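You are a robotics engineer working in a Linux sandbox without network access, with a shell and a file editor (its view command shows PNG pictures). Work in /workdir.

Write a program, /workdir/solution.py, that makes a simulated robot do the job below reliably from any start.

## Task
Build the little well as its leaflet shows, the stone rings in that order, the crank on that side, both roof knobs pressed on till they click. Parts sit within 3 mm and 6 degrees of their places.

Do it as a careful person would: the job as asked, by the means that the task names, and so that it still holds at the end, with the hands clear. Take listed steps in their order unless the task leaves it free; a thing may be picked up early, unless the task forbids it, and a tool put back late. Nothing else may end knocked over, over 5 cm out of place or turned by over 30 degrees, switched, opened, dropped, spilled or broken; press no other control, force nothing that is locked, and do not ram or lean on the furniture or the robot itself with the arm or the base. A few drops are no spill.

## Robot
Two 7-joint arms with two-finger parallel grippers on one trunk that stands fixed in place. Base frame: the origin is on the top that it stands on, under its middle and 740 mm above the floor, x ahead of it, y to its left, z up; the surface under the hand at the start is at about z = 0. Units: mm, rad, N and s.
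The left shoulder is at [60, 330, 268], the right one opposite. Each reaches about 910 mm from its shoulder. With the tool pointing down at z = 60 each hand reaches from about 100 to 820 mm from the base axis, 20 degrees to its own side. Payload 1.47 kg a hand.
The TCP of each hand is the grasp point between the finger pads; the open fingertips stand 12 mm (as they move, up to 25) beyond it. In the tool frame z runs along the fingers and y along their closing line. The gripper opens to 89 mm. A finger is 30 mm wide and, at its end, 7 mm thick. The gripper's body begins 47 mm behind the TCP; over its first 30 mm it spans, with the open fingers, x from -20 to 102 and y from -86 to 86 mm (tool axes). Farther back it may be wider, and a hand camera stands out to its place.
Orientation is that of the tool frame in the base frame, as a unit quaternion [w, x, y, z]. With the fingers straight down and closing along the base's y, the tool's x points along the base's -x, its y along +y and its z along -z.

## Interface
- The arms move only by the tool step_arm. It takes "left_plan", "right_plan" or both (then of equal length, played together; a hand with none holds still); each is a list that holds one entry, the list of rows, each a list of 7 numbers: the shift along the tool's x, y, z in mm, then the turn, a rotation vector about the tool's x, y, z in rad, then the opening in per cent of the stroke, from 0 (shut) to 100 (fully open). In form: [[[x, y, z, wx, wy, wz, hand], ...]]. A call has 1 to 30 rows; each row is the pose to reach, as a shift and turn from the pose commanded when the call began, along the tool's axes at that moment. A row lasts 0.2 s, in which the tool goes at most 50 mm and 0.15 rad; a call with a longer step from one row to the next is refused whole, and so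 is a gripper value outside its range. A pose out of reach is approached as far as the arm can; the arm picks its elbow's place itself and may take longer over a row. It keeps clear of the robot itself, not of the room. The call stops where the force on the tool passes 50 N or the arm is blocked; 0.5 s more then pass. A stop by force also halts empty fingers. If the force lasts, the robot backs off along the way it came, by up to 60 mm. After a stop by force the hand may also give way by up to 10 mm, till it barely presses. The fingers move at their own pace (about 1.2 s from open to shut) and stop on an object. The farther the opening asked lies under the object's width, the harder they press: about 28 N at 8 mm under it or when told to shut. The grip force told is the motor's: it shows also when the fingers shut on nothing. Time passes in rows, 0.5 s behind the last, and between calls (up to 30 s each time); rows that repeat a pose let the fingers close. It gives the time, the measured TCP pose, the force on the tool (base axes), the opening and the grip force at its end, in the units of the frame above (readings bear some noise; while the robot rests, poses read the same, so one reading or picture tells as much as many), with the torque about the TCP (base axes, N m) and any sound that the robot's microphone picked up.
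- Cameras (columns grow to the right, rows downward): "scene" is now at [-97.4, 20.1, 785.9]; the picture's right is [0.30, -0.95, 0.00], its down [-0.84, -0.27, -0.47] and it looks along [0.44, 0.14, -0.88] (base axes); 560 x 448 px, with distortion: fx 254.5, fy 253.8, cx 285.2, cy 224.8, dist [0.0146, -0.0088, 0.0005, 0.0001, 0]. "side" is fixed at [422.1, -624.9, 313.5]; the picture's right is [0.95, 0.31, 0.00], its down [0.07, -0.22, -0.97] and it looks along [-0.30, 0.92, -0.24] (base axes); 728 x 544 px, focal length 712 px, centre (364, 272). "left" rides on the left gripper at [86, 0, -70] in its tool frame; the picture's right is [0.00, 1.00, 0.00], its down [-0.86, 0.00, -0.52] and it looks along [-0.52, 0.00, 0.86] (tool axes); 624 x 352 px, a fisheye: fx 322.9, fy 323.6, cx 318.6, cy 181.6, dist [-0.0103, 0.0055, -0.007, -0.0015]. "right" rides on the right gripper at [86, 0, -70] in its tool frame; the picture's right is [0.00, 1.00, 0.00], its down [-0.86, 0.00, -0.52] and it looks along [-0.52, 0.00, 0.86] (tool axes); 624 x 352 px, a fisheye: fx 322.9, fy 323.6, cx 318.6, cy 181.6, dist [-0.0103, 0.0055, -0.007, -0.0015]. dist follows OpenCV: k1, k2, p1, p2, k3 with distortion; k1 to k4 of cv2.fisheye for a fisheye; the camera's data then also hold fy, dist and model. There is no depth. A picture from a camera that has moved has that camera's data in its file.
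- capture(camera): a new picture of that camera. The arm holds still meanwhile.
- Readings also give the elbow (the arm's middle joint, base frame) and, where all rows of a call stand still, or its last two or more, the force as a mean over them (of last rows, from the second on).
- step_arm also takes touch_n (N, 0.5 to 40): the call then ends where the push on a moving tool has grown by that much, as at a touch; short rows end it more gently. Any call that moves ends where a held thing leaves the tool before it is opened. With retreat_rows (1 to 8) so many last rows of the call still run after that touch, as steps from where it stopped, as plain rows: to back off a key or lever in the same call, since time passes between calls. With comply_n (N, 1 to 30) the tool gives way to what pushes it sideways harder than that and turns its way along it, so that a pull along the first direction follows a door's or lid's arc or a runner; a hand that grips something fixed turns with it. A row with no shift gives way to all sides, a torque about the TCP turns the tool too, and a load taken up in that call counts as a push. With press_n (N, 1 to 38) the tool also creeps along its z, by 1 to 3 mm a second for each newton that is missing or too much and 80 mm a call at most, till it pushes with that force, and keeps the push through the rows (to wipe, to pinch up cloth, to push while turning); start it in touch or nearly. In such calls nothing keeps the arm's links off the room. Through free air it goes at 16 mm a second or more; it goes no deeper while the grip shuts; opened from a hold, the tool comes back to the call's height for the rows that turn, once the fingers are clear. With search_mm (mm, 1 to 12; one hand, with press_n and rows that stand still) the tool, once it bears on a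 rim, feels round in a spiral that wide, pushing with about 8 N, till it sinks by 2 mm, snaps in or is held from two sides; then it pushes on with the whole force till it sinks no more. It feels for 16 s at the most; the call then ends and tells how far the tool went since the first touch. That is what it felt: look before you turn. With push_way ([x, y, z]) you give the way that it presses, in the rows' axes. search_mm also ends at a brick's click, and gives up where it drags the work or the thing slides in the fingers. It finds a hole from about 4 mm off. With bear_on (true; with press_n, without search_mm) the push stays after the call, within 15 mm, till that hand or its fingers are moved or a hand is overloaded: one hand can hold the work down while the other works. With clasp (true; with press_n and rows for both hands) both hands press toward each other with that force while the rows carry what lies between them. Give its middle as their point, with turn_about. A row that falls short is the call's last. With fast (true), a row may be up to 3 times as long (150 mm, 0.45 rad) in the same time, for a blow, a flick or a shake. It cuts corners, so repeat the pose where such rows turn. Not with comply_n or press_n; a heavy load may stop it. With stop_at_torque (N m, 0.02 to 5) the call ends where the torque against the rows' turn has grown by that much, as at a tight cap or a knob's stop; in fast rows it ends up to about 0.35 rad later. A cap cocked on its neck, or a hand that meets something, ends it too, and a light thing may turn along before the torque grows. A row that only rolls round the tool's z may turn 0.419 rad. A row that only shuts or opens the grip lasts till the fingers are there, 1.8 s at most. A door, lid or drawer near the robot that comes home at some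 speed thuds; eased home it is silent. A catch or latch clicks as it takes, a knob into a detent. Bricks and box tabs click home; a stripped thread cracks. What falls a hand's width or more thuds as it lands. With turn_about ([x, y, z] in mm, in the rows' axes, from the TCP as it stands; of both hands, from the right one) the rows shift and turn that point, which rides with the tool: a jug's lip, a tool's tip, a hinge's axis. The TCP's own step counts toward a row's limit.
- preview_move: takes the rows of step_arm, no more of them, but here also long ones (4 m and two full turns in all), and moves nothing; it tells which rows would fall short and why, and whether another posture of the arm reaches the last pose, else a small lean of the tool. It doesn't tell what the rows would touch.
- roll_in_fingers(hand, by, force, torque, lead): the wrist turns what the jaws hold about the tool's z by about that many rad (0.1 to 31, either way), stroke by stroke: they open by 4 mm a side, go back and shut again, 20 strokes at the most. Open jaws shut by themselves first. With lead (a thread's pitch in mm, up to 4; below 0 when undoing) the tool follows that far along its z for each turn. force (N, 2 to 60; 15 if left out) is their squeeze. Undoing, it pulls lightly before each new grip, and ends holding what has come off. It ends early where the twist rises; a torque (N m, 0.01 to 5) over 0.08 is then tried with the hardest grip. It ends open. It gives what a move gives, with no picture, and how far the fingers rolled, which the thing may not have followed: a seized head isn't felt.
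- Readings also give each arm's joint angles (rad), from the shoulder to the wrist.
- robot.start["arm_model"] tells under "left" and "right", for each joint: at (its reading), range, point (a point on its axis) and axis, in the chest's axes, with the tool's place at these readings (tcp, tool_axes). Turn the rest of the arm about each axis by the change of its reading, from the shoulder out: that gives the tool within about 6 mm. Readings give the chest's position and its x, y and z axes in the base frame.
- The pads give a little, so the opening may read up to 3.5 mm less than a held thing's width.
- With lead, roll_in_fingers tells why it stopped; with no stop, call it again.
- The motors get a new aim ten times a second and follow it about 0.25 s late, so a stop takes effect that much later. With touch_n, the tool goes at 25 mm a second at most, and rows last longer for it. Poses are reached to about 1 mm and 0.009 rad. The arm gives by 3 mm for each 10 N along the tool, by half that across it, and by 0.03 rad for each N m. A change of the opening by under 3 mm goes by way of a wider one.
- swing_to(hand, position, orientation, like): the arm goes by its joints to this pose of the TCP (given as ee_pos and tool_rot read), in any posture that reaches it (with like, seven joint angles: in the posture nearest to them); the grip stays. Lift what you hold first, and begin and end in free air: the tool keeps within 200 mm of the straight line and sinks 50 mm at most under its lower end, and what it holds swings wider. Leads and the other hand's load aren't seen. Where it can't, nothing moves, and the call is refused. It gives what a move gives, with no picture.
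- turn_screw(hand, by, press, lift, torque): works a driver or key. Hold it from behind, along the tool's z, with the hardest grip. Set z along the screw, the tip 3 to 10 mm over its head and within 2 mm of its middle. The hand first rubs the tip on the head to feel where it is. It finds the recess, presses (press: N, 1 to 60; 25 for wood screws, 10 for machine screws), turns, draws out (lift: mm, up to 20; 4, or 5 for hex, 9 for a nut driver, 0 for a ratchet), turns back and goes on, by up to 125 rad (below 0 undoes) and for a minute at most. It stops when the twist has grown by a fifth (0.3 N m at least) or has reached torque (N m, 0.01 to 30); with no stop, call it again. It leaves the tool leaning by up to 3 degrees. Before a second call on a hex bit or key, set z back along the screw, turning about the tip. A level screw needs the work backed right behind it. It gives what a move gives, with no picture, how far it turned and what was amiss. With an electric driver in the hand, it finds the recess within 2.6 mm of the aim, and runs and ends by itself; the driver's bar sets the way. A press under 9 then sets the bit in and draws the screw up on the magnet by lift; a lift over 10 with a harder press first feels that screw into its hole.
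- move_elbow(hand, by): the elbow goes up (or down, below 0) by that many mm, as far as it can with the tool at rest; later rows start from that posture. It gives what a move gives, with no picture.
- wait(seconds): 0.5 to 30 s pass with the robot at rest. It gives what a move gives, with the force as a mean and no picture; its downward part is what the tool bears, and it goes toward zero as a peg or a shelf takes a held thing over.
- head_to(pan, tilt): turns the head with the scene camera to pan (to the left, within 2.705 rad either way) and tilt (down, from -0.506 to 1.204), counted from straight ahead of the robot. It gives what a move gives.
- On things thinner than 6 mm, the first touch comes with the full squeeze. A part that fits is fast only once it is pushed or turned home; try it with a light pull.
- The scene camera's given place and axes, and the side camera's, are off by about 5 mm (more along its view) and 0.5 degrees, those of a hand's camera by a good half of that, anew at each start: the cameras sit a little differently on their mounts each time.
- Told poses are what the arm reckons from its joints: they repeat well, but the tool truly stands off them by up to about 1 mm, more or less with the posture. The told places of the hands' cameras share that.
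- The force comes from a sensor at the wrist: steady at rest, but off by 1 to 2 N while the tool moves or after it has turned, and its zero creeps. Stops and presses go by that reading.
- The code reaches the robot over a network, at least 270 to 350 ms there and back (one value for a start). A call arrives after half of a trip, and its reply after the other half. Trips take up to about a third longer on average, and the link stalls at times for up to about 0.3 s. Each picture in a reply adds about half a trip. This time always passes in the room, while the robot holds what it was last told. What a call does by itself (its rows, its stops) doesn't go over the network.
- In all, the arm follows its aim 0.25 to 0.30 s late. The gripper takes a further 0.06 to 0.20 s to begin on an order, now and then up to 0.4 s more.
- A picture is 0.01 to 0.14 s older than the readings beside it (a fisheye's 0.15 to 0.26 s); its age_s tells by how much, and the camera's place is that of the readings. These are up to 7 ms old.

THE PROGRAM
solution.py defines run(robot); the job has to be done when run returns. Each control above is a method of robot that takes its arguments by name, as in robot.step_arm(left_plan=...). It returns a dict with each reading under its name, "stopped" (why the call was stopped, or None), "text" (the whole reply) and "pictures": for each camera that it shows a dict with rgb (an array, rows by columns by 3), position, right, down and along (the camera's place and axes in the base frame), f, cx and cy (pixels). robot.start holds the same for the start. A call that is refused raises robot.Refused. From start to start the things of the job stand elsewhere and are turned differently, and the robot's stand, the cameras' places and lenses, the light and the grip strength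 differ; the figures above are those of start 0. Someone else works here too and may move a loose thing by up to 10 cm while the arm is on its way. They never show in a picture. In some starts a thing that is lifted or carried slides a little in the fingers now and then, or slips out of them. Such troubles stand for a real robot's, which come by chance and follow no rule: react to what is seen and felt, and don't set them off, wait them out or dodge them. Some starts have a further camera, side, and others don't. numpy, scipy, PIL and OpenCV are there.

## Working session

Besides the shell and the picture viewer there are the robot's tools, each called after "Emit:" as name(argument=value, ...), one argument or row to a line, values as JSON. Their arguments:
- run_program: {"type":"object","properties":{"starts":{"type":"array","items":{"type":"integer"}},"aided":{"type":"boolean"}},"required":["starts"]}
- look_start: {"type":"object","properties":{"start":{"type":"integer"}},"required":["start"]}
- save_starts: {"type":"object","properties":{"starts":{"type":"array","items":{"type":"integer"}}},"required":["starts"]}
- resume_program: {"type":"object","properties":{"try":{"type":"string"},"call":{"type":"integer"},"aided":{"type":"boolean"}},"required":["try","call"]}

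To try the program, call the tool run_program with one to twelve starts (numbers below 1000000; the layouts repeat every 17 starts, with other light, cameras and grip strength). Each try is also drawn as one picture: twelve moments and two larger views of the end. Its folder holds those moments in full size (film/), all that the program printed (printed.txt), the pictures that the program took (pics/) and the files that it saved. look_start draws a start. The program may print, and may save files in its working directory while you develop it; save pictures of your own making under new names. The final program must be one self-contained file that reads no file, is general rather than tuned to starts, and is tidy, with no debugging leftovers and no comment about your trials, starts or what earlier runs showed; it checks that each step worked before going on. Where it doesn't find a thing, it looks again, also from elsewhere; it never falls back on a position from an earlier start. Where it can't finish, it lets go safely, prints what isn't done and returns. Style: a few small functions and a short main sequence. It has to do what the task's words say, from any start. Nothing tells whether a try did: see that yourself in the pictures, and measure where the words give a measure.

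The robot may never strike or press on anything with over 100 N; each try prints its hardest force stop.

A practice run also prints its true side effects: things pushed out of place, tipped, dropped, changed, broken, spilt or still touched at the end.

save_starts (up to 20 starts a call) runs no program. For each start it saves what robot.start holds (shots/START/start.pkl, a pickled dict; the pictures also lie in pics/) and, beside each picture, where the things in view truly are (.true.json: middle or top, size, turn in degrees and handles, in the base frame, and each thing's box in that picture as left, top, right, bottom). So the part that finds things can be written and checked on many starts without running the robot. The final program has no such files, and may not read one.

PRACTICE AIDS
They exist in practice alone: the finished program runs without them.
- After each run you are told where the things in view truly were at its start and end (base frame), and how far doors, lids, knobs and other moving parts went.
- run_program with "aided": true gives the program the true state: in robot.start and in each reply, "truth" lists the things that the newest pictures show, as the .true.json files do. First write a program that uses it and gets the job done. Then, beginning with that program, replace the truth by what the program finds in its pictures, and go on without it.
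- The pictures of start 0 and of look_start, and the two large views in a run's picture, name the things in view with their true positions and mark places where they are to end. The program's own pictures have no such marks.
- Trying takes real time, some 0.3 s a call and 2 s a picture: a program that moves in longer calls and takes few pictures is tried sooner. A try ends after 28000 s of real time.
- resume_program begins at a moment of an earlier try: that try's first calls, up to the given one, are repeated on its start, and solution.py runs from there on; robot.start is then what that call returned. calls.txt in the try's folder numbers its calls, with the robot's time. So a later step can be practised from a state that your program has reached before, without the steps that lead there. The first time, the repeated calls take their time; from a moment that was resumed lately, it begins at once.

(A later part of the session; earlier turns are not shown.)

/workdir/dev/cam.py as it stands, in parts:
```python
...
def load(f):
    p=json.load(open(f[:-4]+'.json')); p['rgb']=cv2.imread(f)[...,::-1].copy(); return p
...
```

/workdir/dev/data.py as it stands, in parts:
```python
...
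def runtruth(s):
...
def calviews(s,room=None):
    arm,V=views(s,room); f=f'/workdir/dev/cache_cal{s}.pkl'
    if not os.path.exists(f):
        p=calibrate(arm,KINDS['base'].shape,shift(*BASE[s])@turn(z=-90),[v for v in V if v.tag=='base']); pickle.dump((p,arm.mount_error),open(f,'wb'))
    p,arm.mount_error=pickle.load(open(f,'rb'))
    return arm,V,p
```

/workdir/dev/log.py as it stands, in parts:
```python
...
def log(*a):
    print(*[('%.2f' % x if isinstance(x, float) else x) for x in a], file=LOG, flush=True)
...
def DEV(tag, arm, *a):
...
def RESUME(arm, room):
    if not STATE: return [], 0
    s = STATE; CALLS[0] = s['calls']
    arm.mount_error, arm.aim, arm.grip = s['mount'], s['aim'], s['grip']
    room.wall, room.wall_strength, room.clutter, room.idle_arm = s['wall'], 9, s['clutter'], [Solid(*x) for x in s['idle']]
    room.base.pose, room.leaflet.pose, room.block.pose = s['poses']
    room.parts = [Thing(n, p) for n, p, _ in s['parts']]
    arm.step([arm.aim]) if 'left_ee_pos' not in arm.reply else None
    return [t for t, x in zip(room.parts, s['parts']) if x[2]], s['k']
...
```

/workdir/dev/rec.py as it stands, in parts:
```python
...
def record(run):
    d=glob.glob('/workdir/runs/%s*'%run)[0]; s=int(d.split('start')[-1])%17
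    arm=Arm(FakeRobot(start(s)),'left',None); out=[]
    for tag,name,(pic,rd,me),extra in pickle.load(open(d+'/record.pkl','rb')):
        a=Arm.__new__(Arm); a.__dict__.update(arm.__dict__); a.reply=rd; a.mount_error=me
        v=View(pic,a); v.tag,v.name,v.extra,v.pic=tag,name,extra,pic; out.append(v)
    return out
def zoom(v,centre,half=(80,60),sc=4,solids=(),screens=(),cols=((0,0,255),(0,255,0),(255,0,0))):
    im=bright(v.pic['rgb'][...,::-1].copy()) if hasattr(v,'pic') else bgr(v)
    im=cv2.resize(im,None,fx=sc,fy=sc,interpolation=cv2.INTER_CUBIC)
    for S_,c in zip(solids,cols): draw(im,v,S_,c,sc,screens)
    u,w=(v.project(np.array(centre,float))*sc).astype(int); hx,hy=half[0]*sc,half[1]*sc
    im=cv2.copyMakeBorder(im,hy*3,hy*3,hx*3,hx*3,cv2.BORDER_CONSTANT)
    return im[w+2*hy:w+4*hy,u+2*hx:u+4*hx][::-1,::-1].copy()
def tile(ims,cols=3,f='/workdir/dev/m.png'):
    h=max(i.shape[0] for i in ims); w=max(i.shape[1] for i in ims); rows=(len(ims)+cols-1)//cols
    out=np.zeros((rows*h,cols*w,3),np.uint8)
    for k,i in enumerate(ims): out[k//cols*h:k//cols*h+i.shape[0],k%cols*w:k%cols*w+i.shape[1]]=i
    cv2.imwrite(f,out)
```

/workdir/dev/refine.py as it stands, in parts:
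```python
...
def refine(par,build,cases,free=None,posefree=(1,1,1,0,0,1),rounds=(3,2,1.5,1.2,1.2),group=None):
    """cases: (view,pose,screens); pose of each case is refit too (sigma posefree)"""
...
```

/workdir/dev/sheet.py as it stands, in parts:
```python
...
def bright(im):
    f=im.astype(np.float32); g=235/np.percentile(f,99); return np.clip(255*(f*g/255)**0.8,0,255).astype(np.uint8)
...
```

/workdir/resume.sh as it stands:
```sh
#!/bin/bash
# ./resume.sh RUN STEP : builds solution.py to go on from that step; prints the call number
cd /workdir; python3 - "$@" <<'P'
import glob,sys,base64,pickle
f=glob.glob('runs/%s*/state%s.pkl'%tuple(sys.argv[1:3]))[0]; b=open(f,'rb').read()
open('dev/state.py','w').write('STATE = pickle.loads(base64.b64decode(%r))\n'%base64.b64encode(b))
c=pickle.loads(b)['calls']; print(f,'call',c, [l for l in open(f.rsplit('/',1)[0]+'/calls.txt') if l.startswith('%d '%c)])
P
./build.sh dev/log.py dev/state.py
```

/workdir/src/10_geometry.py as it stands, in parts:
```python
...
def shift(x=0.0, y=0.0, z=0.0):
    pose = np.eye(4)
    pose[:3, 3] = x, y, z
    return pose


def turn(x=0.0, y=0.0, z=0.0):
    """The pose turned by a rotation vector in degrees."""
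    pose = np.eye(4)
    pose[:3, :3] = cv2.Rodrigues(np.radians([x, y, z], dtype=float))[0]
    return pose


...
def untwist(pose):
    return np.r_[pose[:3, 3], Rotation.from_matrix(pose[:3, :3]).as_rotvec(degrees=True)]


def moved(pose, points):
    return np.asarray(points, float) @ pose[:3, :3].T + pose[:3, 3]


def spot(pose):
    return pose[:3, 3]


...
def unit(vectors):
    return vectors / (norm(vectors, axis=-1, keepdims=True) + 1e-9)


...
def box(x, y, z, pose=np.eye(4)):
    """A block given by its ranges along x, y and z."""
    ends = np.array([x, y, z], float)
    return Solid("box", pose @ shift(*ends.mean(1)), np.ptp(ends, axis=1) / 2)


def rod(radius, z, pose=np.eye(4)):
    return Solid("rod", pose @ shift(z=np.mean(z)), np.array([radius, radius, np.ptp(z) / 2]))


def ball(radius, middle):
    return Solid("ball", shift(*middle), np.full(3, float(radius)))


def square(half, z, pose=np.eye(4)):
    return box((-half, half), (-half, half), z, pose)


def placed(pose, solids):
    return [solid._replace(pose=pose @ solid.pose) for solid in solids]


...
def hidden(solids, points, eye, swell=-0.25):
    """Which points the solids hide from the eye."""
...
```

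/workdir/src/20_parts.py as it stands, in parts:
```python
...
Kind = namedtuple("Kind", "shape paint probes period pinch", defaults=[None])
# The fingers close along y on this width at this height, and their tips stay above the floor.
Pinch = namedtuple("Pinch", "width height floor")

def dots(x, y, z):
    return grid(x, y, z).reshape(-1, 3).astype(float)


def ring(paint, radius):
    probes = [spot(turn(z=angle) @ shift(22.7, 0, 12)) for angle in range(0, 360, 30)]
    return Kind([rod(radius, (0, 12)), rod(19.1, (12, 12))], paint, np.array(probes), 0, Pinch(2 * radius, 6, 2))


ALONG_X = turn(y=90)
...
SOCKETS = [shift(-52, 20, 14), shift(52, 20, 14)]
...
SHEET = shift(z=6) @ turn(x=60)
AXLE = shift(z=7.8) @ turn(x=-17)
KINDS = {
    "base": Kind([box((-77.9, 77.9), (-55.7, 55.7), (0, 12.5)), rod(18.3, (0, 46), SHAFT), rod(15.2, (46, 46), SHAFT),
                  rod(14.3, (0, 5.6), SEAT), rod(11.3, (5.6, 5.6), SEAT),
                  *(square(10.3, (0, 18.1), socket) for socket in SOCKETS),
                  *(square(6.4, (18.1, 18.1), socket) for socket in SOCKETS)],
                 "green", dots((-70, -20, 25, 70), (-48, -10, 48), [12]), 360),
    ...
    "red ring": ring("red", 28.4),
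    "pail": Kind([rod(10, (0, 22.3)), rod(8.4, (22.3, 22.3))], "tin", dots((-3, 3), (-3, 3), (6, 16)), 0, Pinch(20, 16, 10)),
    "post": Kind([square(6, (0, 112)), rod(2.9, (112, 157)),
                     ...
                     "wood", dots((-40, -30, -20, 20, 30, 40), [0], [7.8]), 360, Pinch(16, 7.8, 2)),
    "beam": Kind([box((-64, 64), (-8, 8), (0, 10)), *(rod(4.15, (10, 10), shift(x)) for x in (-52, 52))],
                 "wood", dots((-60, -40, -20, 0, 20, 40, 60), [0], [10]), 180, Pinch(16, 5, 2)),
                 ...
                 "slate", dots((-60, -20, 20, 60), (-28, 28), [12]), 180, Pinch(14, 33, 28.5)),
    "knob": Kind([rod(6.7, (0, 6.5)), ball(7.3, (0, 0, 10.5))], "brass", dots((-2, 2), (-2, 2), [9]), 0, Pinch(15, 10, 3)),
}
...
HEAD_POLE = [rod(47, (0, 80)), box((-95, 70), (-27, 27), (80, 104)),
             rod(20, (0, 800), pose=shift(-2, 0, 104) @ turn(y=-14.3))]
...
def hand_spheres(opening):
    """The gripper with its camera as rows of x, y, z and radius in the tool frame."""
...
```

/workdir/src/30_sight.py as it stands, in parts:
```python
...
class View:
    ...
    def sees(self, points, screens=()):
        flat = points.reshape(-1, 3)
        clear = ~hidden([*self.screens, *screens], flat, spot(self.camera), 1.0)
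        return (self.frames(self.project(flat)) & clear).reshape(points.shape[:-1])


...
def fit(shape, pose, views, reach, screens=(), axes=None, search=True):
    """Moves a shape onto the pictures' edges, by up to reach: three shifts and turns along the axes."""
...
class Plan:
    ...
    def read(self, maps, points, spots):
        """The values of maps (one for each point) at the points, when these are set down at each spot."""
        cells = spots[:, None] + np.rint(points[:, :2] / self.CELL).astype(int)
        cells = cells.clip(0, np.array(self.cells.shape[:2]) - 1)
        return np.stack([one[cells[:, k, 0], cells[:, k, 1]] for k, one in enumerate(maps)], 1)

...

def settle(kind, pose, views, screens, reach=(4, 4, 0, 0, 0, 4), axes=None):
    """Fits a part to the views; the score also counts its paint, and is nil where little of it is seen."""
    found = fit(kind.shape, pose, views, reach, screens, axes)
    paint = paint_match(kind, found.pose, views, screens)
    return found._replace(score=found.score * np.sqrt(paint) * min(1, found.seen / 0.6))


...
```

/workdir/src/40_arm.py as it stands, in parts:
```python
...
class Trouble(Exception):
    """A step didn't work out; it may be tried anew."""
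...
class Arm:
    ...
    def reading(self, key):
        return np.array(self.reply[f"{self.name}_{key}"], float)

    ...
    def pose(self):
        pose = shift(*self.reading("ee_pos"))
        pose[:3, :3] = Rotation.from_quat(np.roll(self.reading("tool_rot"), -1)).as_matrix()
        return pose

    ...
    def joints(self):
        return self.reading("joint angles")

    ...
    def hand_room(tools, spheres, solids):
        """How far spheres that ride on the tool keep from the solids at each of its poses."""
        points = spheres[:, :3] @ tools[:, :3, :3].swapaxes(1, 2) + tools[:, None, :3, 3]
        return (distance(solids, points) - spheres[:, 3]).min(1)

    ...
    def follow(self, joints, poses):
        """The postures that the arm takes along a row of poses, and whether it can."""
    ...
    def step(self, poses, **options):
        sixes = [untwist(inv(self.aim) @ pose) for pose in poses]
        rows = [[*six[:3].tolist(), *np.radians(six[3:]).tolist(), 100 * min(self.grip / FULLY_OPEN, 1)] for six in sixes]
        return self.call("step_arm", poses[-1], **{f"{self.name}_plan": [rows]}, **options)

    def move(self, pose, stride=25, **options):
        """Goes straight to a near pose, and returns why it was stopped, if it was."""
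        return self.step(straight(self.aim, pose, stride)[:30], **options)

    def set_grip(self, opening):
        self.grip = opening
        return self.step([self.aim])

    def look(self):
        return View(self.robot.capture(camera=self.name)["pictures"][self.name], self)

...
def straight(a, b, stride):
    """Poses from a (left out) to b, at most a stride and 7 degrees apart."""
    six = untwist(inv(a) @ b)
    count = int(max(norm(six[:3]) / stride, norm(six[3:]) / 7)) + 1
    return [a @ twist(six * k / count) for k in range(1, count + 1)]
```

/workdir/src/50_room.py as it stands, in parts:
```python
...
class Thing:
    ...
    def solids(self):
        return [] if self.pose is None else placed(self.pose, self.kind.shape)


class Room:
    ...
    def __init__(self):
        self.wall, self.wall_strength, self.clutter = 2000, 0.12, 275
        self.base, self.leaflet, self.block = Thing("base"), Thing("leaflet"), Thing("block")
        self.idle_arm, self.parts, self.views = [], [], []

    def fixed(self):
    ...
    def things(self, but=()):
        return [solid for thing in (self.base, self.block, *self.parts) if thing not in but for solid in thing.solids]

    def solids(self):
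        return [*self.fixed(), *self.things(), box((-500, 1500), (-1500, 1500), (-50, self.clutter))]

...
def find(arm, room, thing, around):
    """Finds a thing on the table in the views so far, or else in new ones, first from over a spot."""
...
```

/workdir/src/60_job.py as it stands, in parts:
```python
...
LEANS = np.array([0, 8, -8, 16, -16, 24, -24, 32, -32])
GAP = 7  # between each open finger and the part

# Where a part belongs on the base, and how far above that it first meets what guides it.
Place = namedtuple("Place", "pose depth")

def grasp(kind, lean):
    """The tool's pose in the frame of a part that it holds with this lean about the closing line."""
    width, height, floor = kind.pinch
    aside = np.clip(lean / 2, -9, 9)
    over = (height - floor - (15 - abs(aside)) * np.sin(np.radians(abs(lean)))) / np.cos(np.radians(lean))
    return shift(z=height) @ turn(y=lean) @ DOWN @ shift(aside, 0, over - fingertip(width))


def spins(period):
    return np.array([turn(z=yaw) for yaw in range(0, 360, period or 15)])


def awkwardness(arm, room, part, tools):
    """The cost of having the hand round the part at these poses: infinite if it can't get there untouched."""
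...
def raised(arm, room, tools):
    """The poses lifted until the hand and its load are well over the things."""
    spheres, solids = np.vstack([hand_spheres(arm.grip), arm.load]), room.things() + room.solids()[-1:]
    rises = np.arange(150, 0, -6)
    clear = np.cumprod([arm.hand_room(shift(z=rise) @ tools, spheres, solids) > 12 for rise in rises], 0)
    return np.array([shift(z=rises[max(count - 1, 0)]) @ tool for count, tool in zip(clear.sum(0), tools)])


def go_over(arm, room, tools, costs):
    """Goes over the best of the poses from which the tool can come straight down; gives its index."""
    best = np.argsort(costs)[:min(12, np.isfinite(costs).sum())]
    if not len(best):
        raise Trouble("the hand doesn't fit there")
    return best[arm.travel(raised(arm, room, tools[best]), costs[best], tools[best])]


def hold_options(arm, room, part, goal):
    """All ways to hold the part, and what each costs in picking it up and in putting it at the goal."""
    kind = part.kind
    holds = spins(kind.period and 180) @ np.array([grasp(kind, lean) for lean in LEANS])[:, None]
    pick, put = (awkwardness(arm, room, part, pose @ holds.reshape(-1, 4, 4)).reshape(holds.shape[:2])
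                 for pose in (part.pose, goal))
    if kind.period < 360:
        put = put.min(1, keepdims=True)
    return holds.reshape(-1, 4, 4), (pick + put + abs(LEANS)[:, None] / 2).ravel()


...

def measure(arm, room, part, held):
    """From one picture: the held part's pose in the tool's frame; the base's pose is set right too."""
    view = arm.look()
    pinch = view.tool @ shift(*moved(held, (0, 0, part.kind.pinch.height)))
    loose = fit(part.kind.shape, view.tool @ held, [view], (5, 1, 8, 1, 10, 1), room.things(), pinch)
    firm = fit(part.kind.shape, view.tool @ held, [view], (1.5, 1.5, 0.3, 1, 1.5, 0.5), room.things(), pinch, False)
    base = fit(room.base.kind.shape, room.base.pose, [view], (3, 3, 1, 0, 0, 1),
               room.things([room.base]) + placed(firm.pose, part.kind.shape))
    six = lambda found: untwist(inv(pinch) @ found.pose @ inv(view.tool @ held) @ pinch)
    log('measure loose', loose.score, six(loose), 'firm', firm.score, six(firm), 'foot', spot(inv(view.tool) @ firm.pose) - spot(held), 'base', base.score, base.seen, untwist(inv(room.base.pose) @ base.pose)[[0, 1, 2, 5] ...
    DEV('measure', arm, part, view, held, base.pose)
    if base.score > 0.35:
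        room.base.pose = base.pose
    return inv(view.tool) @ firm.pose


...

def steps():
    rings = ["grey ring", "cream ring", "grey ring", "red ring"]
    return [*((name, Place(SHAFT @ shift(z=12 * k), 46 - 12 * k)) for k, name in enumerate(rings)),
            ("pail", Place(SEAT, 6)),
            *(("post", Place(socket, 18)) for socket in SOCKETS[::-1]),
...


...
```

```bash
cd /workdir && grep -v "STOP step_arm stopped in row .* (left hand): the force on the tool changed" runs/015_start9/log.txt | cut -c1-300
```

```text
== STEP 5 post clock 222.00 cpu 0.27 call 114
look post 0.55 [-0.63 -0.75  0.    0.    0.   -0.11]
down [ 0.04 -0.65 -0.23 -0.13 -0.1  -0.05] [0.  0.3 0. ]
shut 12.00 [ 0.04 -0.65 -0.23 -0.14  0.01 -0.05] [0.  0.2 0. ]
lifted None 12.00 [ 0.3  0.3 -0.2]
measure loose 0.64 [-0.36 -0.82 -2.29 -0.31  1.06  0.  ] firm 0.60 [-1.04 -0.82 -0.1  -0.27  1.15  0.06] foot [ 0.92 -0.33 -0.68] base 0.77 0.27 [-0.75 -0.13  0.16 -0.1 ]
measure loose 0.64 [ 2.75  0.18 -2.68  0.01 -4.75 -0.27] firm 0.60 [-0.47  0.12 -0.08  0.08  0.63  0.08] foot [ 0.6   0.03 -0.42] base 0.77 0.22 [-0.18  0.36 -0.02  0.03]
  miss [ 0.45 -0.23 -0.33]
  miss [-0.38  0.47 -0.23]
  miss [ 0.12 -0.53 -0.03]
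  miss [-0.25  0.57  0.17]
descend 0 short 0.73 foot [ 0.38 -0.47  0.73] [-0.1 -0.3  0.9]
check 0.12 0.90 [ 1.47 -0.45  1.64 -0.   -0.    0.17]
== STEP 6 post clock 255.20 cpu 1.99 call 137
look post 0.56 [ 0.21 -0.34  0.    0.    0.   -0.04]
down [ 0.14  0.25  0.12 -0.    0.11 -0.15] [ 0.  -0.2 -0.1]
shut 12.00 [ 0.14  0.25 -0.08 -0.12  0.11 -0.15] [ 0.1 -0.3  0. ]
lifted None 12.00 [ 0.1 -0.1 -0.5]
measure loose 0.51 [ 2.69 -0.77 -5.22 -0.15 -0.89 -0.08] firm 0.44 [ 0.14 -0.57 -0.01 -0.04  1.14 -0.07] foot [ 2.16 -0.51 -0.03] base 0.64 0.48 [ 1.43 -0.01 -0.23  0.17]
measure loose 0.49 [ 3.49 -0.14  0.2  -0.16 -1.52  0.23] firm 0.47 [ 0.31 -0.19 -0.02 -0.19  0.27 -0.02] foot [ 0.79  0.14 -0.03] base 0.60 0.49 [-0.57  0.19 -0.19 -0.02]
  miss [-0.48 -0.22 -0.31]
  miss [-0.48 -0.32 -0.41]
  miss [ 0.52  0.48 -0.31]
  miss [-0.38 -0.42 -0.21]
descend 0 short -0.10 foot [ 0.38  0.22 -0.09] [0.3 0.3 0.4]
check 0.09 0.90 [ 0.59 -0.01  1.13  0.    0.   -0.62]
== STEP 7 windlass clock 287.80 cpu 3.43 call 159
look windlass 0.48 [ 0.84  0.25  0.    0.    0.   -0.01]
down [ 0.44  0.19  0.09  0.08 -0.08 -0.05] [ 0.1  0.2 -0.1]
shut 15.10 [ 0.54  0.19 -0.01  0.   -0.16 -0.05] [ 0.   0.3 -0.3]
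lifted None 15.10 [-0.1 -0.3 -0.5]
measure loose 0.45 [ 0.65 -0.75 -0.49 -0.09  0.08 -0.15] firm 0.40 [ 0.3  -0.51 -0.02 -0.07 -0.19  0.08] foot [ 0.28 -0.5  -0.02] base 0.64 0.48 [-0.86 -0.37  0.05 -0.04]
measure loose 0.50 [ 1.56 -0.05 -2.61 -0.16  1.37 -0.15] firm 0.47 [-0.12 -0.01 -0.05 -0.11 -0.21 -0.09] foot [-0.15  0.   -0.05] base 0.61 0.45 [ 0.49  0.07  0.11 -0.03]
  miss [-0.24 -0.65 -0.5 ]
  miss [ 0.06  1.15 -0.1 ]
  miss [-0.04 -0.65  0.1 ]
  miss [ 0.06 -0.55  0.2 ]
descend 0 short 2.10 foot [ 0.42 -0.57  2.1 ] [ 0.  -0.2  0.4]
check 0.27 0.69 [ 0.41 -1.11  2.47 -0.   -0.    0.2 ]
== STEP 8 beam clock 320.50 cpu 5.54 call 182
look beam 0.59 [-0.64 -0.11  0.    0.    0.   -0.02]
down [ 1.01  0.   -0.31 -0.24  0.08  0.01] [ 0.   0.  -0.3]
shut 16.10 [-0.09  0.32 -0.41 -0.24  0.08  0.01] [-0.3  0.3 -0.1]
lifted None 16.10 [ 0.  -0.1 -0.3]
measure loose 0.65 [ 0.23 -0.34  0.21  0.22 -0.09 -0.2 ] firm 0.65 [ 0.24 -0.34  0.05  0.24  0.07 -0.19] foot [ 0.25 -0.36  0.05] base 0.68 0.49 [-0.34  0.32  0.29  0.05]
measure loose 0.53 [ 2.52 -0.53 -5.14 -0.06  3.94 -0.37] firm 0.65 [-0.01 -0.12  0.08  0.18  0.07  0.02] foot [-0.01 -0.13  0.08] base 0.68 0.49 [-0.03 -0.03  0.06 -0.02]
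  miss [-0.32 -0.13 -0.06]
  miss [-0.12 -0.43  0.04]
  miss [0.68 0.27 0.24]
  miss [-0.98  0.23  0.34]
descend 0 short 44.76 foot [ 0.92 -0.02 44.76] [0.2 0.3 0.7]
  miss [ 0.14 -0.54  0.04]
  miss [0.94 0.36 0.24]
  miss [-0.76  0.56  0.04]
  miss [ 0.04 -0.54  0.34]
descend 0.70 short 44.76 foot [ 0.42  0.88 44.76] [0.1 0.  1.3]
  miss [ 0.58 -0.28  0.14]
  miss [ 0.48 -0.18  0.14]
  miss [-0.04  0.72 -0.06]
  miss [-0.42 -0.68 -0.06]
descend -0.70 short 44.66 foot [ 0.62 -0.62 44.66] [-0.1  0.3  0.8]
  miss [ 0.28 -0.28  0.24]
  miss [ 0.28 -0.18  0.34]
  miss [ 0.28 -0.18  0.34]
  miss [ 0.28 -0.18  0.34]
descend 1.40 short 44.66 foot [ 0.98  0.32 44.66] [-0.1 -0.2  0.4]
  miss [ 0.88 -1.16  0.14]
  miss [ 0.16 -0.18  0.14]
descend -1.40 short 44.86 foot [-0.16 -2.22 44.86] [0.3 0.  0.5]
  miss [-0.22 -1.18  0.14]
  miss [-0.12  0.72  0.04]
  miss [-0.12 -0.98  0.14]
  miss [-0.32  0.52  0.14]
descend 2.10 short 44.56 foot [ 0.44  1.28 44.56] [0.2 0.2 0.6]
  miss [ 0.48 -0.38  0.64]
  miss [ 0.48 -0.48  0.64]
  miss [-0.32  0.22  0.64]
  miss [-0.32  0.22  0.54]
descend -2.10 short 44.86 foot [ 0.32 -2.72 44.86] [-0.1  0.3  1.4]
```

```bash
cd /workdir && cat > dev/u1.py <<'E'
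from rec import *
R=record('015')
for i,v in enumerate(R): print(i,v.tag,v.name,end=' | ')
ims=[bright(R[i].pic['rgb'][::-1,::-1,::-1].copy()) for i in (12,13,14,16,17,20,21,22,27)]
tile(ims,3)
E
cd dev; python3 u1.py
```

```text
0 hover post | 1 gripped post | 2 measure post | 3 measure post | 4 down post | 5 check post | 6 hover post | 7 gripped post | 8 measure post | 9 measure post | 10 down post | 11 check post | 12 hover windlass | 13 gripped windlass | 14 measure windlass | 15 measure windlass | 16 down windlass | 17 check windlass | 18 hover beam | 19 gripped beam | 20 measure beam | 21 measure beam | 22 down beam | 23 down beam | 24 down beam | 25 down beam | 26 down beam | 27 down beam | 28 down beam | 
```

View /workdir/dev/m.png

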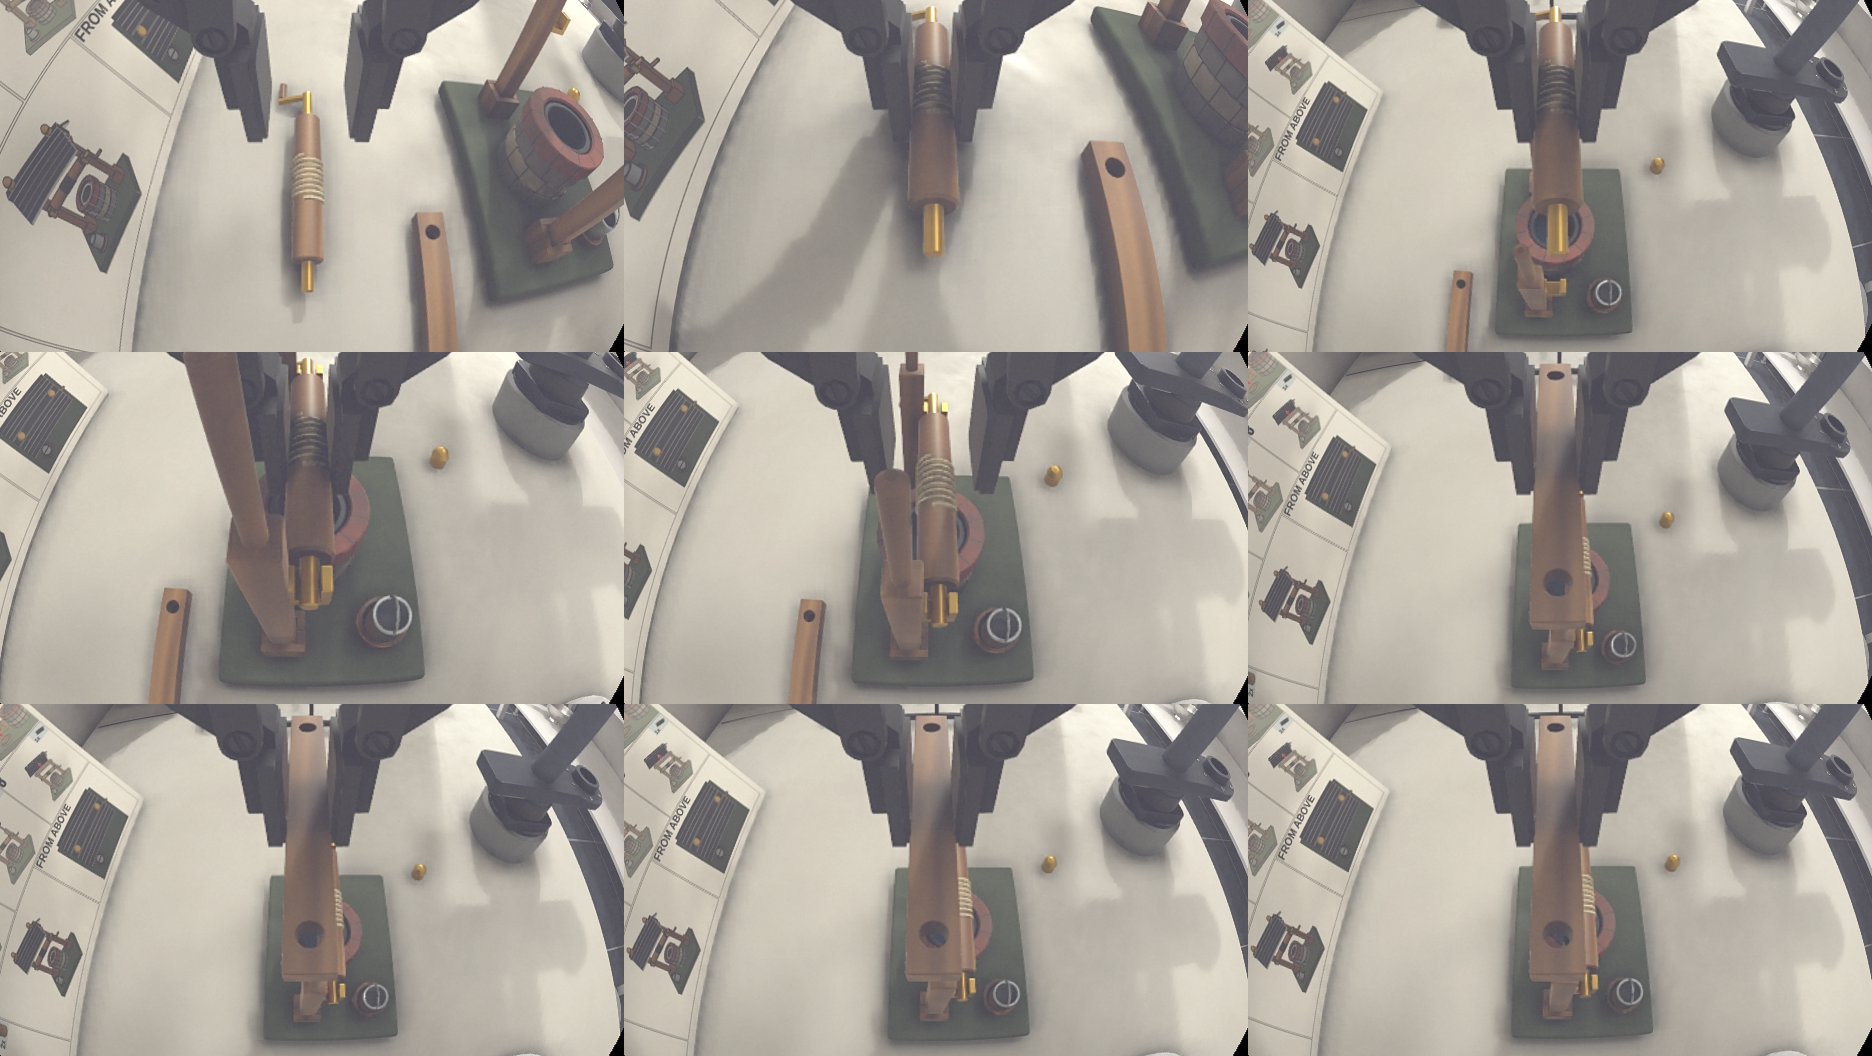

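```bash
cd /workdir
cat > dev/u1.py <<'E'
from rec import *
R=record('015')
sh=KINDS['post'].shape
v=R[2]; w=R[8]; 
ims=[zoom(v,moved(v.tool@v.extra[0],(0,-5,85)),(45,55),7,[placed(v.tool@v.extra[0],sh)]),zoom(w,moved(w.tool@w.extra[0],(0,-5,85)),(45,55),7,[placed(w.tool@w.extra[0],sh)])]
v=R[11]; ims.append(zoom(v,moved(v.extra[0],(0,0,135)),(45,55),7,[placed(v.extra[0],sh)]))
tile(ims,3)
E
cd dev; python3 u1.py
```

```text
(no output)
```

View /workdir/dev/m.png

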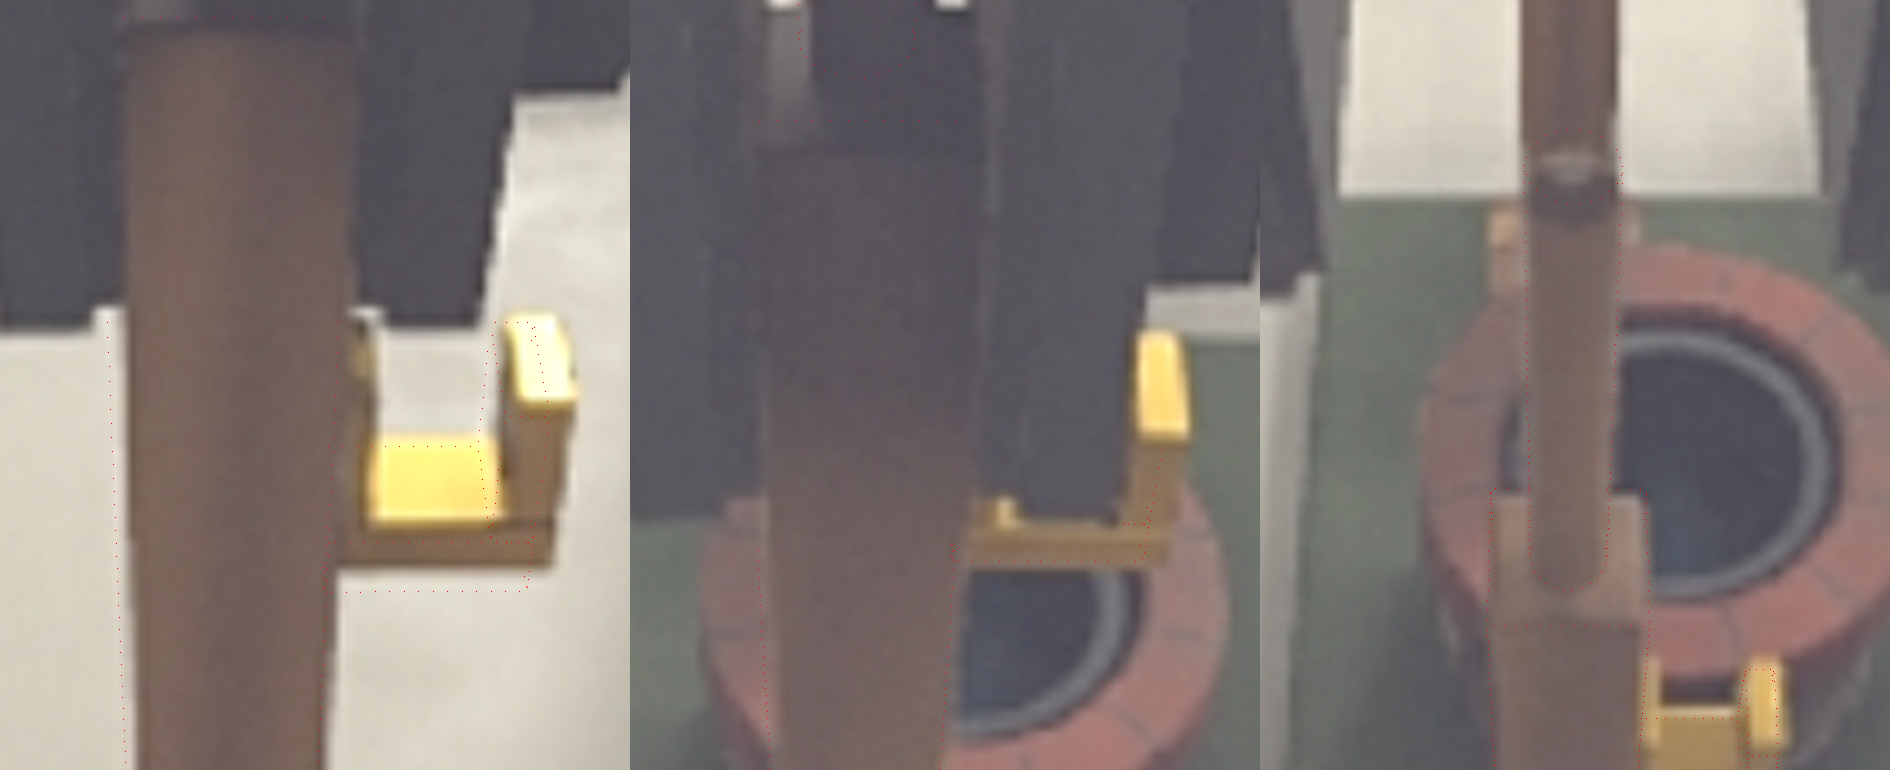

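```bash
cd /workdir && cat > dev/u3.py <<'E'
from refine import *
R=record('012')+record('013')+record('014')+record('015')
ALL={s:calviews(s) for s in range(17)}
def survey_cases(name,maxd=330):
    out=[]
    for s,(arm,V,bp) in ALL.items():
        T=runtruth(s); off=bp@inv(T['base'][0])
        every=[(k,off@p) for k in T for p in T[k] if k!='leaflet']
        for k,p in every:
            if k!=name: continue
            scr=[x for k2,p2 in every if p2 is not p for x in placed(p2,KINDS[k2].shape)]+HEAD_POLE
            for v in V:
                if norm(spot(v.camera)-spot(p))<maxd and v.sees(moved(p,KINDS[k].probes),scr).mean()>0.6:
                    f=fit(KINDS[k].shape,p,[v],(2,2,0,0,0,2),scr)
                    if f.score>0.3: out.append((v,f.pose,scr))
    return out
def hand_cases(name):
    out=[]
    for v in R:
        if v.name!=name: continue
        if v.tag=='measure': out.append((v,fit(KINDS[name].shape,v.tool@v.extra[0],[v],(0,1.5,0,1,0,0),(),None).pose,()))
    return out
def table_cases(name):
    return [(v,fit(KINDS[name].shape,v.extra[0],[v],(2,2,0,0,0,1)).pose,()) for v in R if v.name==name and v.tag in('hover','gripped','check')]
if __name__=='__main__':
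    def post(p):
        return [square(p['w'],(p['f'],p['h'])),rod(p['r'],(p['h'],p['t'])),box((-p['bx'],p['bx']),(-p['yo'],-p['w']),(p['b0'],p['b1'])),box((-p['bx'],p['bx']),(-p['yo'],-p['yi']),(p['b1'],p['b2'])),box((-p['bx'],p['bx']),(-p['yj'],-p['w']),(p['b1'],p['b2']))]
    par=dict(w=6,f=0,h=112,r=2.9,t=156.5,bx=4.2,yo=18,yi=15.5,yj=8.5,b0=75,b1=78.5,b2=87)
    KINDS['post']=KINDS['post']._replace(shape=post(par))
    c=survey_cases('post',300); print(len(c)); refine(par,post,c,[k for k in par if k!='f'],(0.5,0.5,0.3,0.1,0.1,0.5))
    c=hand_cases('post'); print(len(c)); refine(par,post,c,None,(0.4,0.5,0.3,0.2,0.2,0.3))
    def pail(p): return [rod(p['r0'],(p['f'],p['h'])),rod(p['r1'],(p['h'],p['h'])),rod(p['r2'],(p['h'],p['h']))]
    par=dict(r0=9,f=0,h=22,r1=10,r2=8.4)
    c=survey_cases('pail'); print(len(c)); refine(par,pail,c,['r0','h','r1','r2'],(0.5,0.5,0.2,0,0,0))
    c=hand_cases('pail'); print(len(c)); refine(par,pail,c,['r0','h','r1','r2'],(0.5,0.5,0.2,0,0,0))
    c=table_cases('pail'); print(len(c)); refine(par,pail,c,['r0','h','r1','r2'],(0.5,0.5,0.2,0,0,0))
    def wind(p): return placed(shift(z=p['z'])@turn(x=-p['a']),[rod(p['r'],(-p['l0'],p['l1']),ALONG_X),rod(p['ra'],(-p['a0'],p['a1']),ALONG_X),rod(p['rr'],(-p['c'],p['c']),ALONG_X),box((p['k0'],p['k1']),(0,p['kl']),(-p['kw'],p['kw'])),rod(p['hr'],(p['k1'],p['h1']),shift(y=p['hy'])@ALONG_X)])
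    par=dict(z=7.8,a=17,r=7.8,l0=44.5,l1=44.5,ra=2.9,a0=59,a1=69,rr=8.8,c=13,k0=64.6,k1=67.6,kl=20,kw=2,hr=2.5,h1=82.4,hy=18)
    c=survey_cases('windlass')+table_cases('windlass')[:2]+hand_cases('windlass'); print(len(c)); refine(par,wind,c,[k for k in par if k not in('a','z','l1')],(1,0.5,0.2,0,0,0.5))
    def knob(p): return [rod(p['r'],(0,p['h'])),ball(p['b'],(0,0,p['z']))]
    c=survey_cases('knob'); print(len(c)); refine(dict(r=6.7,h=6.5,b=7.3,z=10.5),knob,c,None,(0.5,0.5,0.2,0,0,0))
E
cd dev; time python3 u3.py
```

```text
31
score 0.608 w=5.74(0.02) h=111.40(0.12) r=2.84(0.06) t=156.80(1.19) bx=4.08(0.11) yo=18.13(0.21) yi=15.41(0.23) yj=7.50(0.27) b0=74.57(0.22) b1=78.68(0.22) b2=87.09(0.20)
7
score 0.635 w=5.93(0.03) f=-0.38(0.43) h=111.44(0.20) r=3.02(0.03) t=156.50(1.41) bx=3.76(0.12) yo=18.65(0.08) yi=15.32(0.10) yj=7.75(0.09) b0=74.44(0.26) b1=78.44(0.24) b2=87.42(0.25)
19
score 0.527 r0=8.31(0.06) h=22.18(0.14) r1=9.46(0.09) r2=8.23(0.07)
6
score 0.479 r0=9.19(0.07) h=22.02(0.11) r1=9.24(0.08) r2=8.69(0.07)
3
score 0.485 r0=8.53(0.10) h=22.36(0.23) r1=10.11(0.11) r2=8.20(0.10)
34
score 0.523 r=7.87(0.03) l0=43.70(0.10) ra=2.83(0.04) a0=59.07(0.11) a1=68.35(0.14) rr=8.55(0.05) c=12.78(0.06) k0=64.98(0.14) k1=67.51(0.15) kl=20.25(0.31) kw=1.92(0.12) hr=2.63(0.13) h1=82.32(0.18) hy=18.09(0.22)
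43
score 0.631 r=6.62(0.08) h=6.76(0.30) b=7.14(0.05) z=10.68(0.17)
real	0m25.064s
user	0m26.901s
sys	0m3.306s
```

```bash
cd /workdir && python3 - <<'E'
p='src/20_parts.py'; s=open(p).read()
a=s.index('    "pail": Kind('); b=s.index('    "beam": Kind(')
s=s[:a]+'''    "pail": Kind([rod(8.6, (0, 22.2)), rod(9.9, (22.2, 22.2)),
                  *(rod(0.9, (-4.2, 4.2), shift(z=21) @ turn(y=angle) @ shift(z=10.4) @ ALONG_X) for angle in (-66, -22, 22, 66))],
                 "tin", dots((-3, 3), (-3, 3), (6, 16)), 180, Pinch(20, 16, 10, (0, 20, -20, 40, -40))),
    "post": Kind([square(5.9, (0, 111.7)), rod(2.95, (111.7, 156.5)), box((-4, 4), (-18.4, -6), (74.5, 78.5)),
                  *(box((-4, 4), y, (78.5, 87.2)) for y in ((-18.4, -15.4), (-7.9, -6)))],
                 "wood", dots([0], [0], range(30, 110, 10)), 360, Pinch(12, 102, 92, (0, 90))),
    "windlass": Kind(placed(AXLE, [rod(7.9, (-44, 44), ALONG_X), rod(2.9, (-59, 68.4), ALONG_X), rod(8.6, (-12.8, 12.8), ALONG_X),
                                   box((65, 67.6), (0, 20.2), (-2, 2)), rod(2.6, (67.6, 82.3), shift(y=18) @ ALONG_X)]),
                     "wood", dots((-40, -30, -20, 20, 30, 40), [0], [8]), 360, Pinch(16, 8, 2)),
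'''+s[b:]
s=s.replace('AXLE = shift(z=7.8)','AXLE = shift(z=8)')
s=s.replace('''# The fingers close along y on this width at this height, and their tips stay above the floor.
Pinch = namedtuple("Pinch", "width height floor")''','''# The fingers close on this width at this height, along y turned by one of the yaws; their tips stay above the floor.
Pinch = namedtuple("Pinch", "width height floor yaws", defaults=[(0,)])
ANY_YAW = range(0, 180, 15)''')
s=s.replace('Pinch(2 * radius, 6, 2)','Pinch(2 * radius, 6, 2, ANY_YAW)').replace('Pinch(15, 10, 3)','Pinch(15, 10, 3, ANY_YAW)')
s=s.replace('rod(6.7, (0, 6.5)), ball(7.3, (0, 0, 10.5))','rod(6.6, (0, 6.7)), ball(7.2, (0, 0, 10.7))')
open(p,'w').write(s)

p='src/30_sight.py'; s=open(p).read()
s=s.replace('''def settle(kind, pose, views, screens, reach=(4, 4, 0, 0, 0, 4), axes=None):
    """Fits a part to the views; the score also counts its paint, and is nil where little of it is seen."""
    found = fit(kind.shape, pose, views, reach, screens, axes)
''','''def settle(kind, pose, views, screens, reach=None, axes=None):
    """Fits a part to the views; the score also counts its paint, and is nil where little of it is seen."""
    if reach is None:
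        reach = (4, 4, 0, 0, 0, 60 / np.sqrt(norm(kind.probes[:, :2], axis=1).max() ** 1.3 + 1) * bool(kind.period))
    found = fit(kind.shape, pose, views, reach, screens, axes)
''')
open(p,'w').write(s)

p='src/40_arm.py'; s=open(p).read()
s=s.replace('''    def set_grip(self''','''    def can_move(self, pose):
        """Whether the straight way to a near pose is clear."""
        poses, hand = straight(self.aim, pose, 15), np.vstack([hand_spheres(self.grip), self.load])
        return (self.hand_room(np.array(poses), hand, self.room.solids() + self.column).min() > 5
                and self.follow(self.joints[None], poses))

    def set_grip(self''')
open(p,'w').write(s)

p='src/60_job.py'; s=open(p).read()
s=s.replace('''# Where a part belongs on the base, and how far above that it first meets what guides it.
Place = namedtuple("Place", "pose depth")''','''# Where a part belongs on the base, how far above that it first meets what guides it, and the sockets whose posts do that.
Place = namedtuple("Place", "pose depth guides", defaults=[()])''')
s=s.replace('''    holds = spins(kind.period and 180) @ np.array([grasp(kind, lean) for lean in LEANS])[:, None]
''','''    yaws = np.array([turn(z=yaw + half) for yaw in kind.pinch.yaws for half in (0, 180)])
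    holds = yaws @ np.array([grasp(kind, lean) for lean in LEANS])[:, None]
''')
s=s.replace('''    if kind.period < 360:
        put = put.min(1, keepdims=True)
''','''    if kind.period == 0:
        put = put.min(1, keepdims=True)
    if kind.period == 180:
        put = np.minimum(put[:, ::2], put[:, 1::2]).repeat(2, 1)
''')
a=s.index('def measure('); b=s.index('def steps(')
s=s[:a]+'''def measure(arm, room, part, held, views):
    """From pictures: the held part's pose in the tool's frame; the base's pose is set right too."""
    for view in views:
        pinch = view.tool @ shift(*moved(held, (0, 0, part.kind.pinch.height)))
        loose = fit(part.kind.shape, view.tool @ held, [view], (5, 1, 8, 1, 10, 1), room.things(), pinch)
        firm = fit(part.kind.shape, view.tool @ held, [view], (1.5, 1.5, 0.3, 1, 1.5, 0.5), room.things(), pinch, False)
        six = lambda found: untwist(inv(pinch) @ found.pose @ inv(view.tool @ held) @ pinch)
        log('measure loose', loose.score, six(loose), 'firm', firm.score, six(firm), 'foot', spot(inv(view.tool) @ firm.pose) - spot(held))
        DEV('measure', arm, part, view, held, room.base.pose)
        held = inv(view.tool) @ firm.pose
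        view.screens += placed(firm.pose, part.kind.shape)
    base = fit(room.base.kind.shape, room.base.pose, views, (3, 3, 1, 0, 0, 1), room.things([room.base]))
    log('base', base.score, base.seen, untwist(inv(room.base.pose) @ base.pose)[[0, 1, 2, 5]])
    if base.score > 0.35:
        motion = base.pose @ inv(room.base.pose)
        for thing in (room.base, *room.built):
            thing.pose = motion @ thing.pose
    return held


def blindness(arm, room, part, held, tools):
    """The share of the part's outline that other things would hide from the camera at each pose."""
    points = arm.load[:, :3]
    return np.array([hidden(room.things(), moved(tool, points), spot(tool @ arm.mount)).mean() for tool in tools])


def side_views(arm):
    """Pictures from the left and right of where the hand is, to see past what it holds."""
    middle, views = arm.aim, []
    for side in (1, -1):
        poses = [shift(*side * far * middle[:3, 1]) @ middle for far in (90, 65, 40)]
        arm.move(next(filter(arm.can_move, poses), middle))
        views.append(arm.look())
    arm.move(middle)
    return views


def measure_posts(room, views):
    """Works out how the posts lean in their sockets."""
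    for post in room.posts.values():
        found = fit(post.kind.shape, post.pose, views, (0.5, 0.5, 0, 3, 3, 1), room.things([post]), post.pose @ shift(z=9))
        post.pose = found.pose
        log('post', found.score, found.seen, moved(inv(room.base.pose) @ post.pose, (0, 0, 157)), moved(inv(room.base.pose) @ post.pose, (0, 0, 0)))


def entry_shift(room, place):
    """The motion that takes a part from straight over its place to where the leaning posts meet it."""
    if not place.guides:
        return np.eye(4)
    height = (0, 0, 157 if spot(place.pose)[2] > 100 else 87)
    upright = np.array([moved(room.base.pose @ SOCKETS[k], height) for k in place.guides])
    leaning = np.array([moved(room.posts[k].pose, height) for k in place.guides])
    ways = [np.angle((points[-1] - points[0])[:2] @ (1, 1j), deg=True) for points in (upright, leaning)]
    return shift(*leaning.mean(0)[:2]) @ turn(z=(ways[1] - ways[0] + 180) % 360 - 180) @ shift(*-upright.mean(0)[:2])


def put(arm, room, part, held, place):
    goals = place.pose @ spins(part.kind.period)
    tools = room.base.pose @ goals @ inv(held)
    goal = goals[go_over(arm, room, tools, awkwardness(arm, room, part, tools) + 40 * blindness(arm, room, part, held, shift(z=place.depth) @ tools))]
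    if place.guides:
        views = side_views(arm)
        held = measure(arm, room, part, held, views)
        measure_posts(room, views)
    else:
        held = measure(arm, room, part, held, [arm.look()])
        arm.move(shift(z=place.depth + 15) @ room.base.pose @ goal @ inv(held), 12)
        held = measure(arm, room, part, held, [arm.look()])
    home = room.base.pose @ goal @ inv(held)
    tool = entry_shift(room, place) @ home
    ahead = unit(tool[:3, 0] * (1, 1, 0))
    for off in (0, 0.7, -0.7, 1.4, -1.4, 2.1, -2.1):
        arm.move(shift(*off * ahead) @ shift(z=place.depth + 4) @ tool, 12)
        stop = arm.move(shift(z=-9) @ arm.aim, 1.5, touch_n=5)
        log('enter', off, 'short', spot(arm.pose)[2] - spot(tool)[2], 'foot', spot(arm.pose @ held) - spot(tool @ held), arm.reading('ft_force'))
        DEV('down', arm, part, arm.look(), held, room.base.pose)
        if spot(arm.pose)[2] - spot(tool)[2] < place.depth - 2.5:
            break
    else:
        raise Trouble(f"the {part.name} didn't go in")
    if part.name == 'knob':
        for force in (4, 8, 14, 20, 28):
            stop = arm.move(shift(z=-8) @ (shift(*(spot(home) - spot(arm.aim))[2] * np.array([0, 0, 1])) @ arm.aim), 1.5, touch_n=force)
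            log('press', force, 'short', spot(arm.pose)[2] - spot(tool)[2], arm.reading('ft_force'), arm.reply['text'][arm.reply['text'].find('head pan'):][-300:])
            if 'click' in arm.reply['text']: break
    else:
        home = shift(*(spot(arm.aim) - spot(tool))[:2]) @ home
        arm.move(shift(z=2) @ home, 4, touch_n=8)
        arm.move(shift(z=-4) @ home, 1, touch_n=5)
    log('home short', spot(arm.pose)[2] - spot(tool)[2], arm.reading('ft_force'))
    DEV('down', arm, part, arm.look(), held, room.base.pose)
    arm.set_grip(part.kind.pinch.width + 2 * GAP)
    arm.load, part.pose = arm.load[:0], room.base.pose @ goal
    room.built.append(part)
    arm.move(raised(arm, room, arm.aim[None])[0], 15)
    view = arm.look()
    found = fit(part.kind.shape, part.pose, [view], (4, 4, 3, 0, 0, 3), room.things([part]))
    log('check', found.score, found.seen, untwist(inv(part.pose) @ found.pose))
    DEV('check', arm, part, view, part.pose)


'''+s[b:]
s=s.replace('''            ("windlass", Place(shift(0, 8, 85.6), 32)),
            ("beam", Place(shift(0, 20, 126), 45)),
            ("roof", Place(shift(0, 20, 114), 35)),
            *(("knob", Place(socket @ shift(z=143), 14)) for socket in SOCKETS)]''','''            ("windlass", Place(shift(0, 8.3, 87.6), 30, (0, 1))),
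            ("beam", Place(shift(0, 20, 126), 45, (0, 1))),
            ("roof", Place(shift(0, 20, 114), 35, (0, 1))),
            *(("knob", Place(SOCKETS[k] @ shift(z=143), 14, (k,))) for k in (0, 1))]''')
open(p,'w').write(s)
p='src/50_room.py'; s=open(p).read()
s=s.replace('''        self.idle_arm, self.parts, self.views = [], [], []
''','''        self.idle_arm, self.parts, self.built, self.views = [], [], [], []

    @property
    def posts(self):
        """The posts that stand on the base, by the number of their socket."""
        return {int(spot(inv(self.base.pose) @ part.pose)[0] > 0): part for part in self.built if part.name == "post"}
''')
open(p,'w').write(s)
p='dev/log.py'; s=open(p).read()
s=s.replace("    arm.step([arm.aim]) if","    room.built = [t for t, x in zip(room.parts, s['parts']) if not x[2]]\n    arm.step([arm.aim]) if")
open(p,'w').write(s)
E
./resume.sh 015 8
```

```text
runs/015_start9/state8.pkl call 182 ['182 320.8 s capture\n']
```

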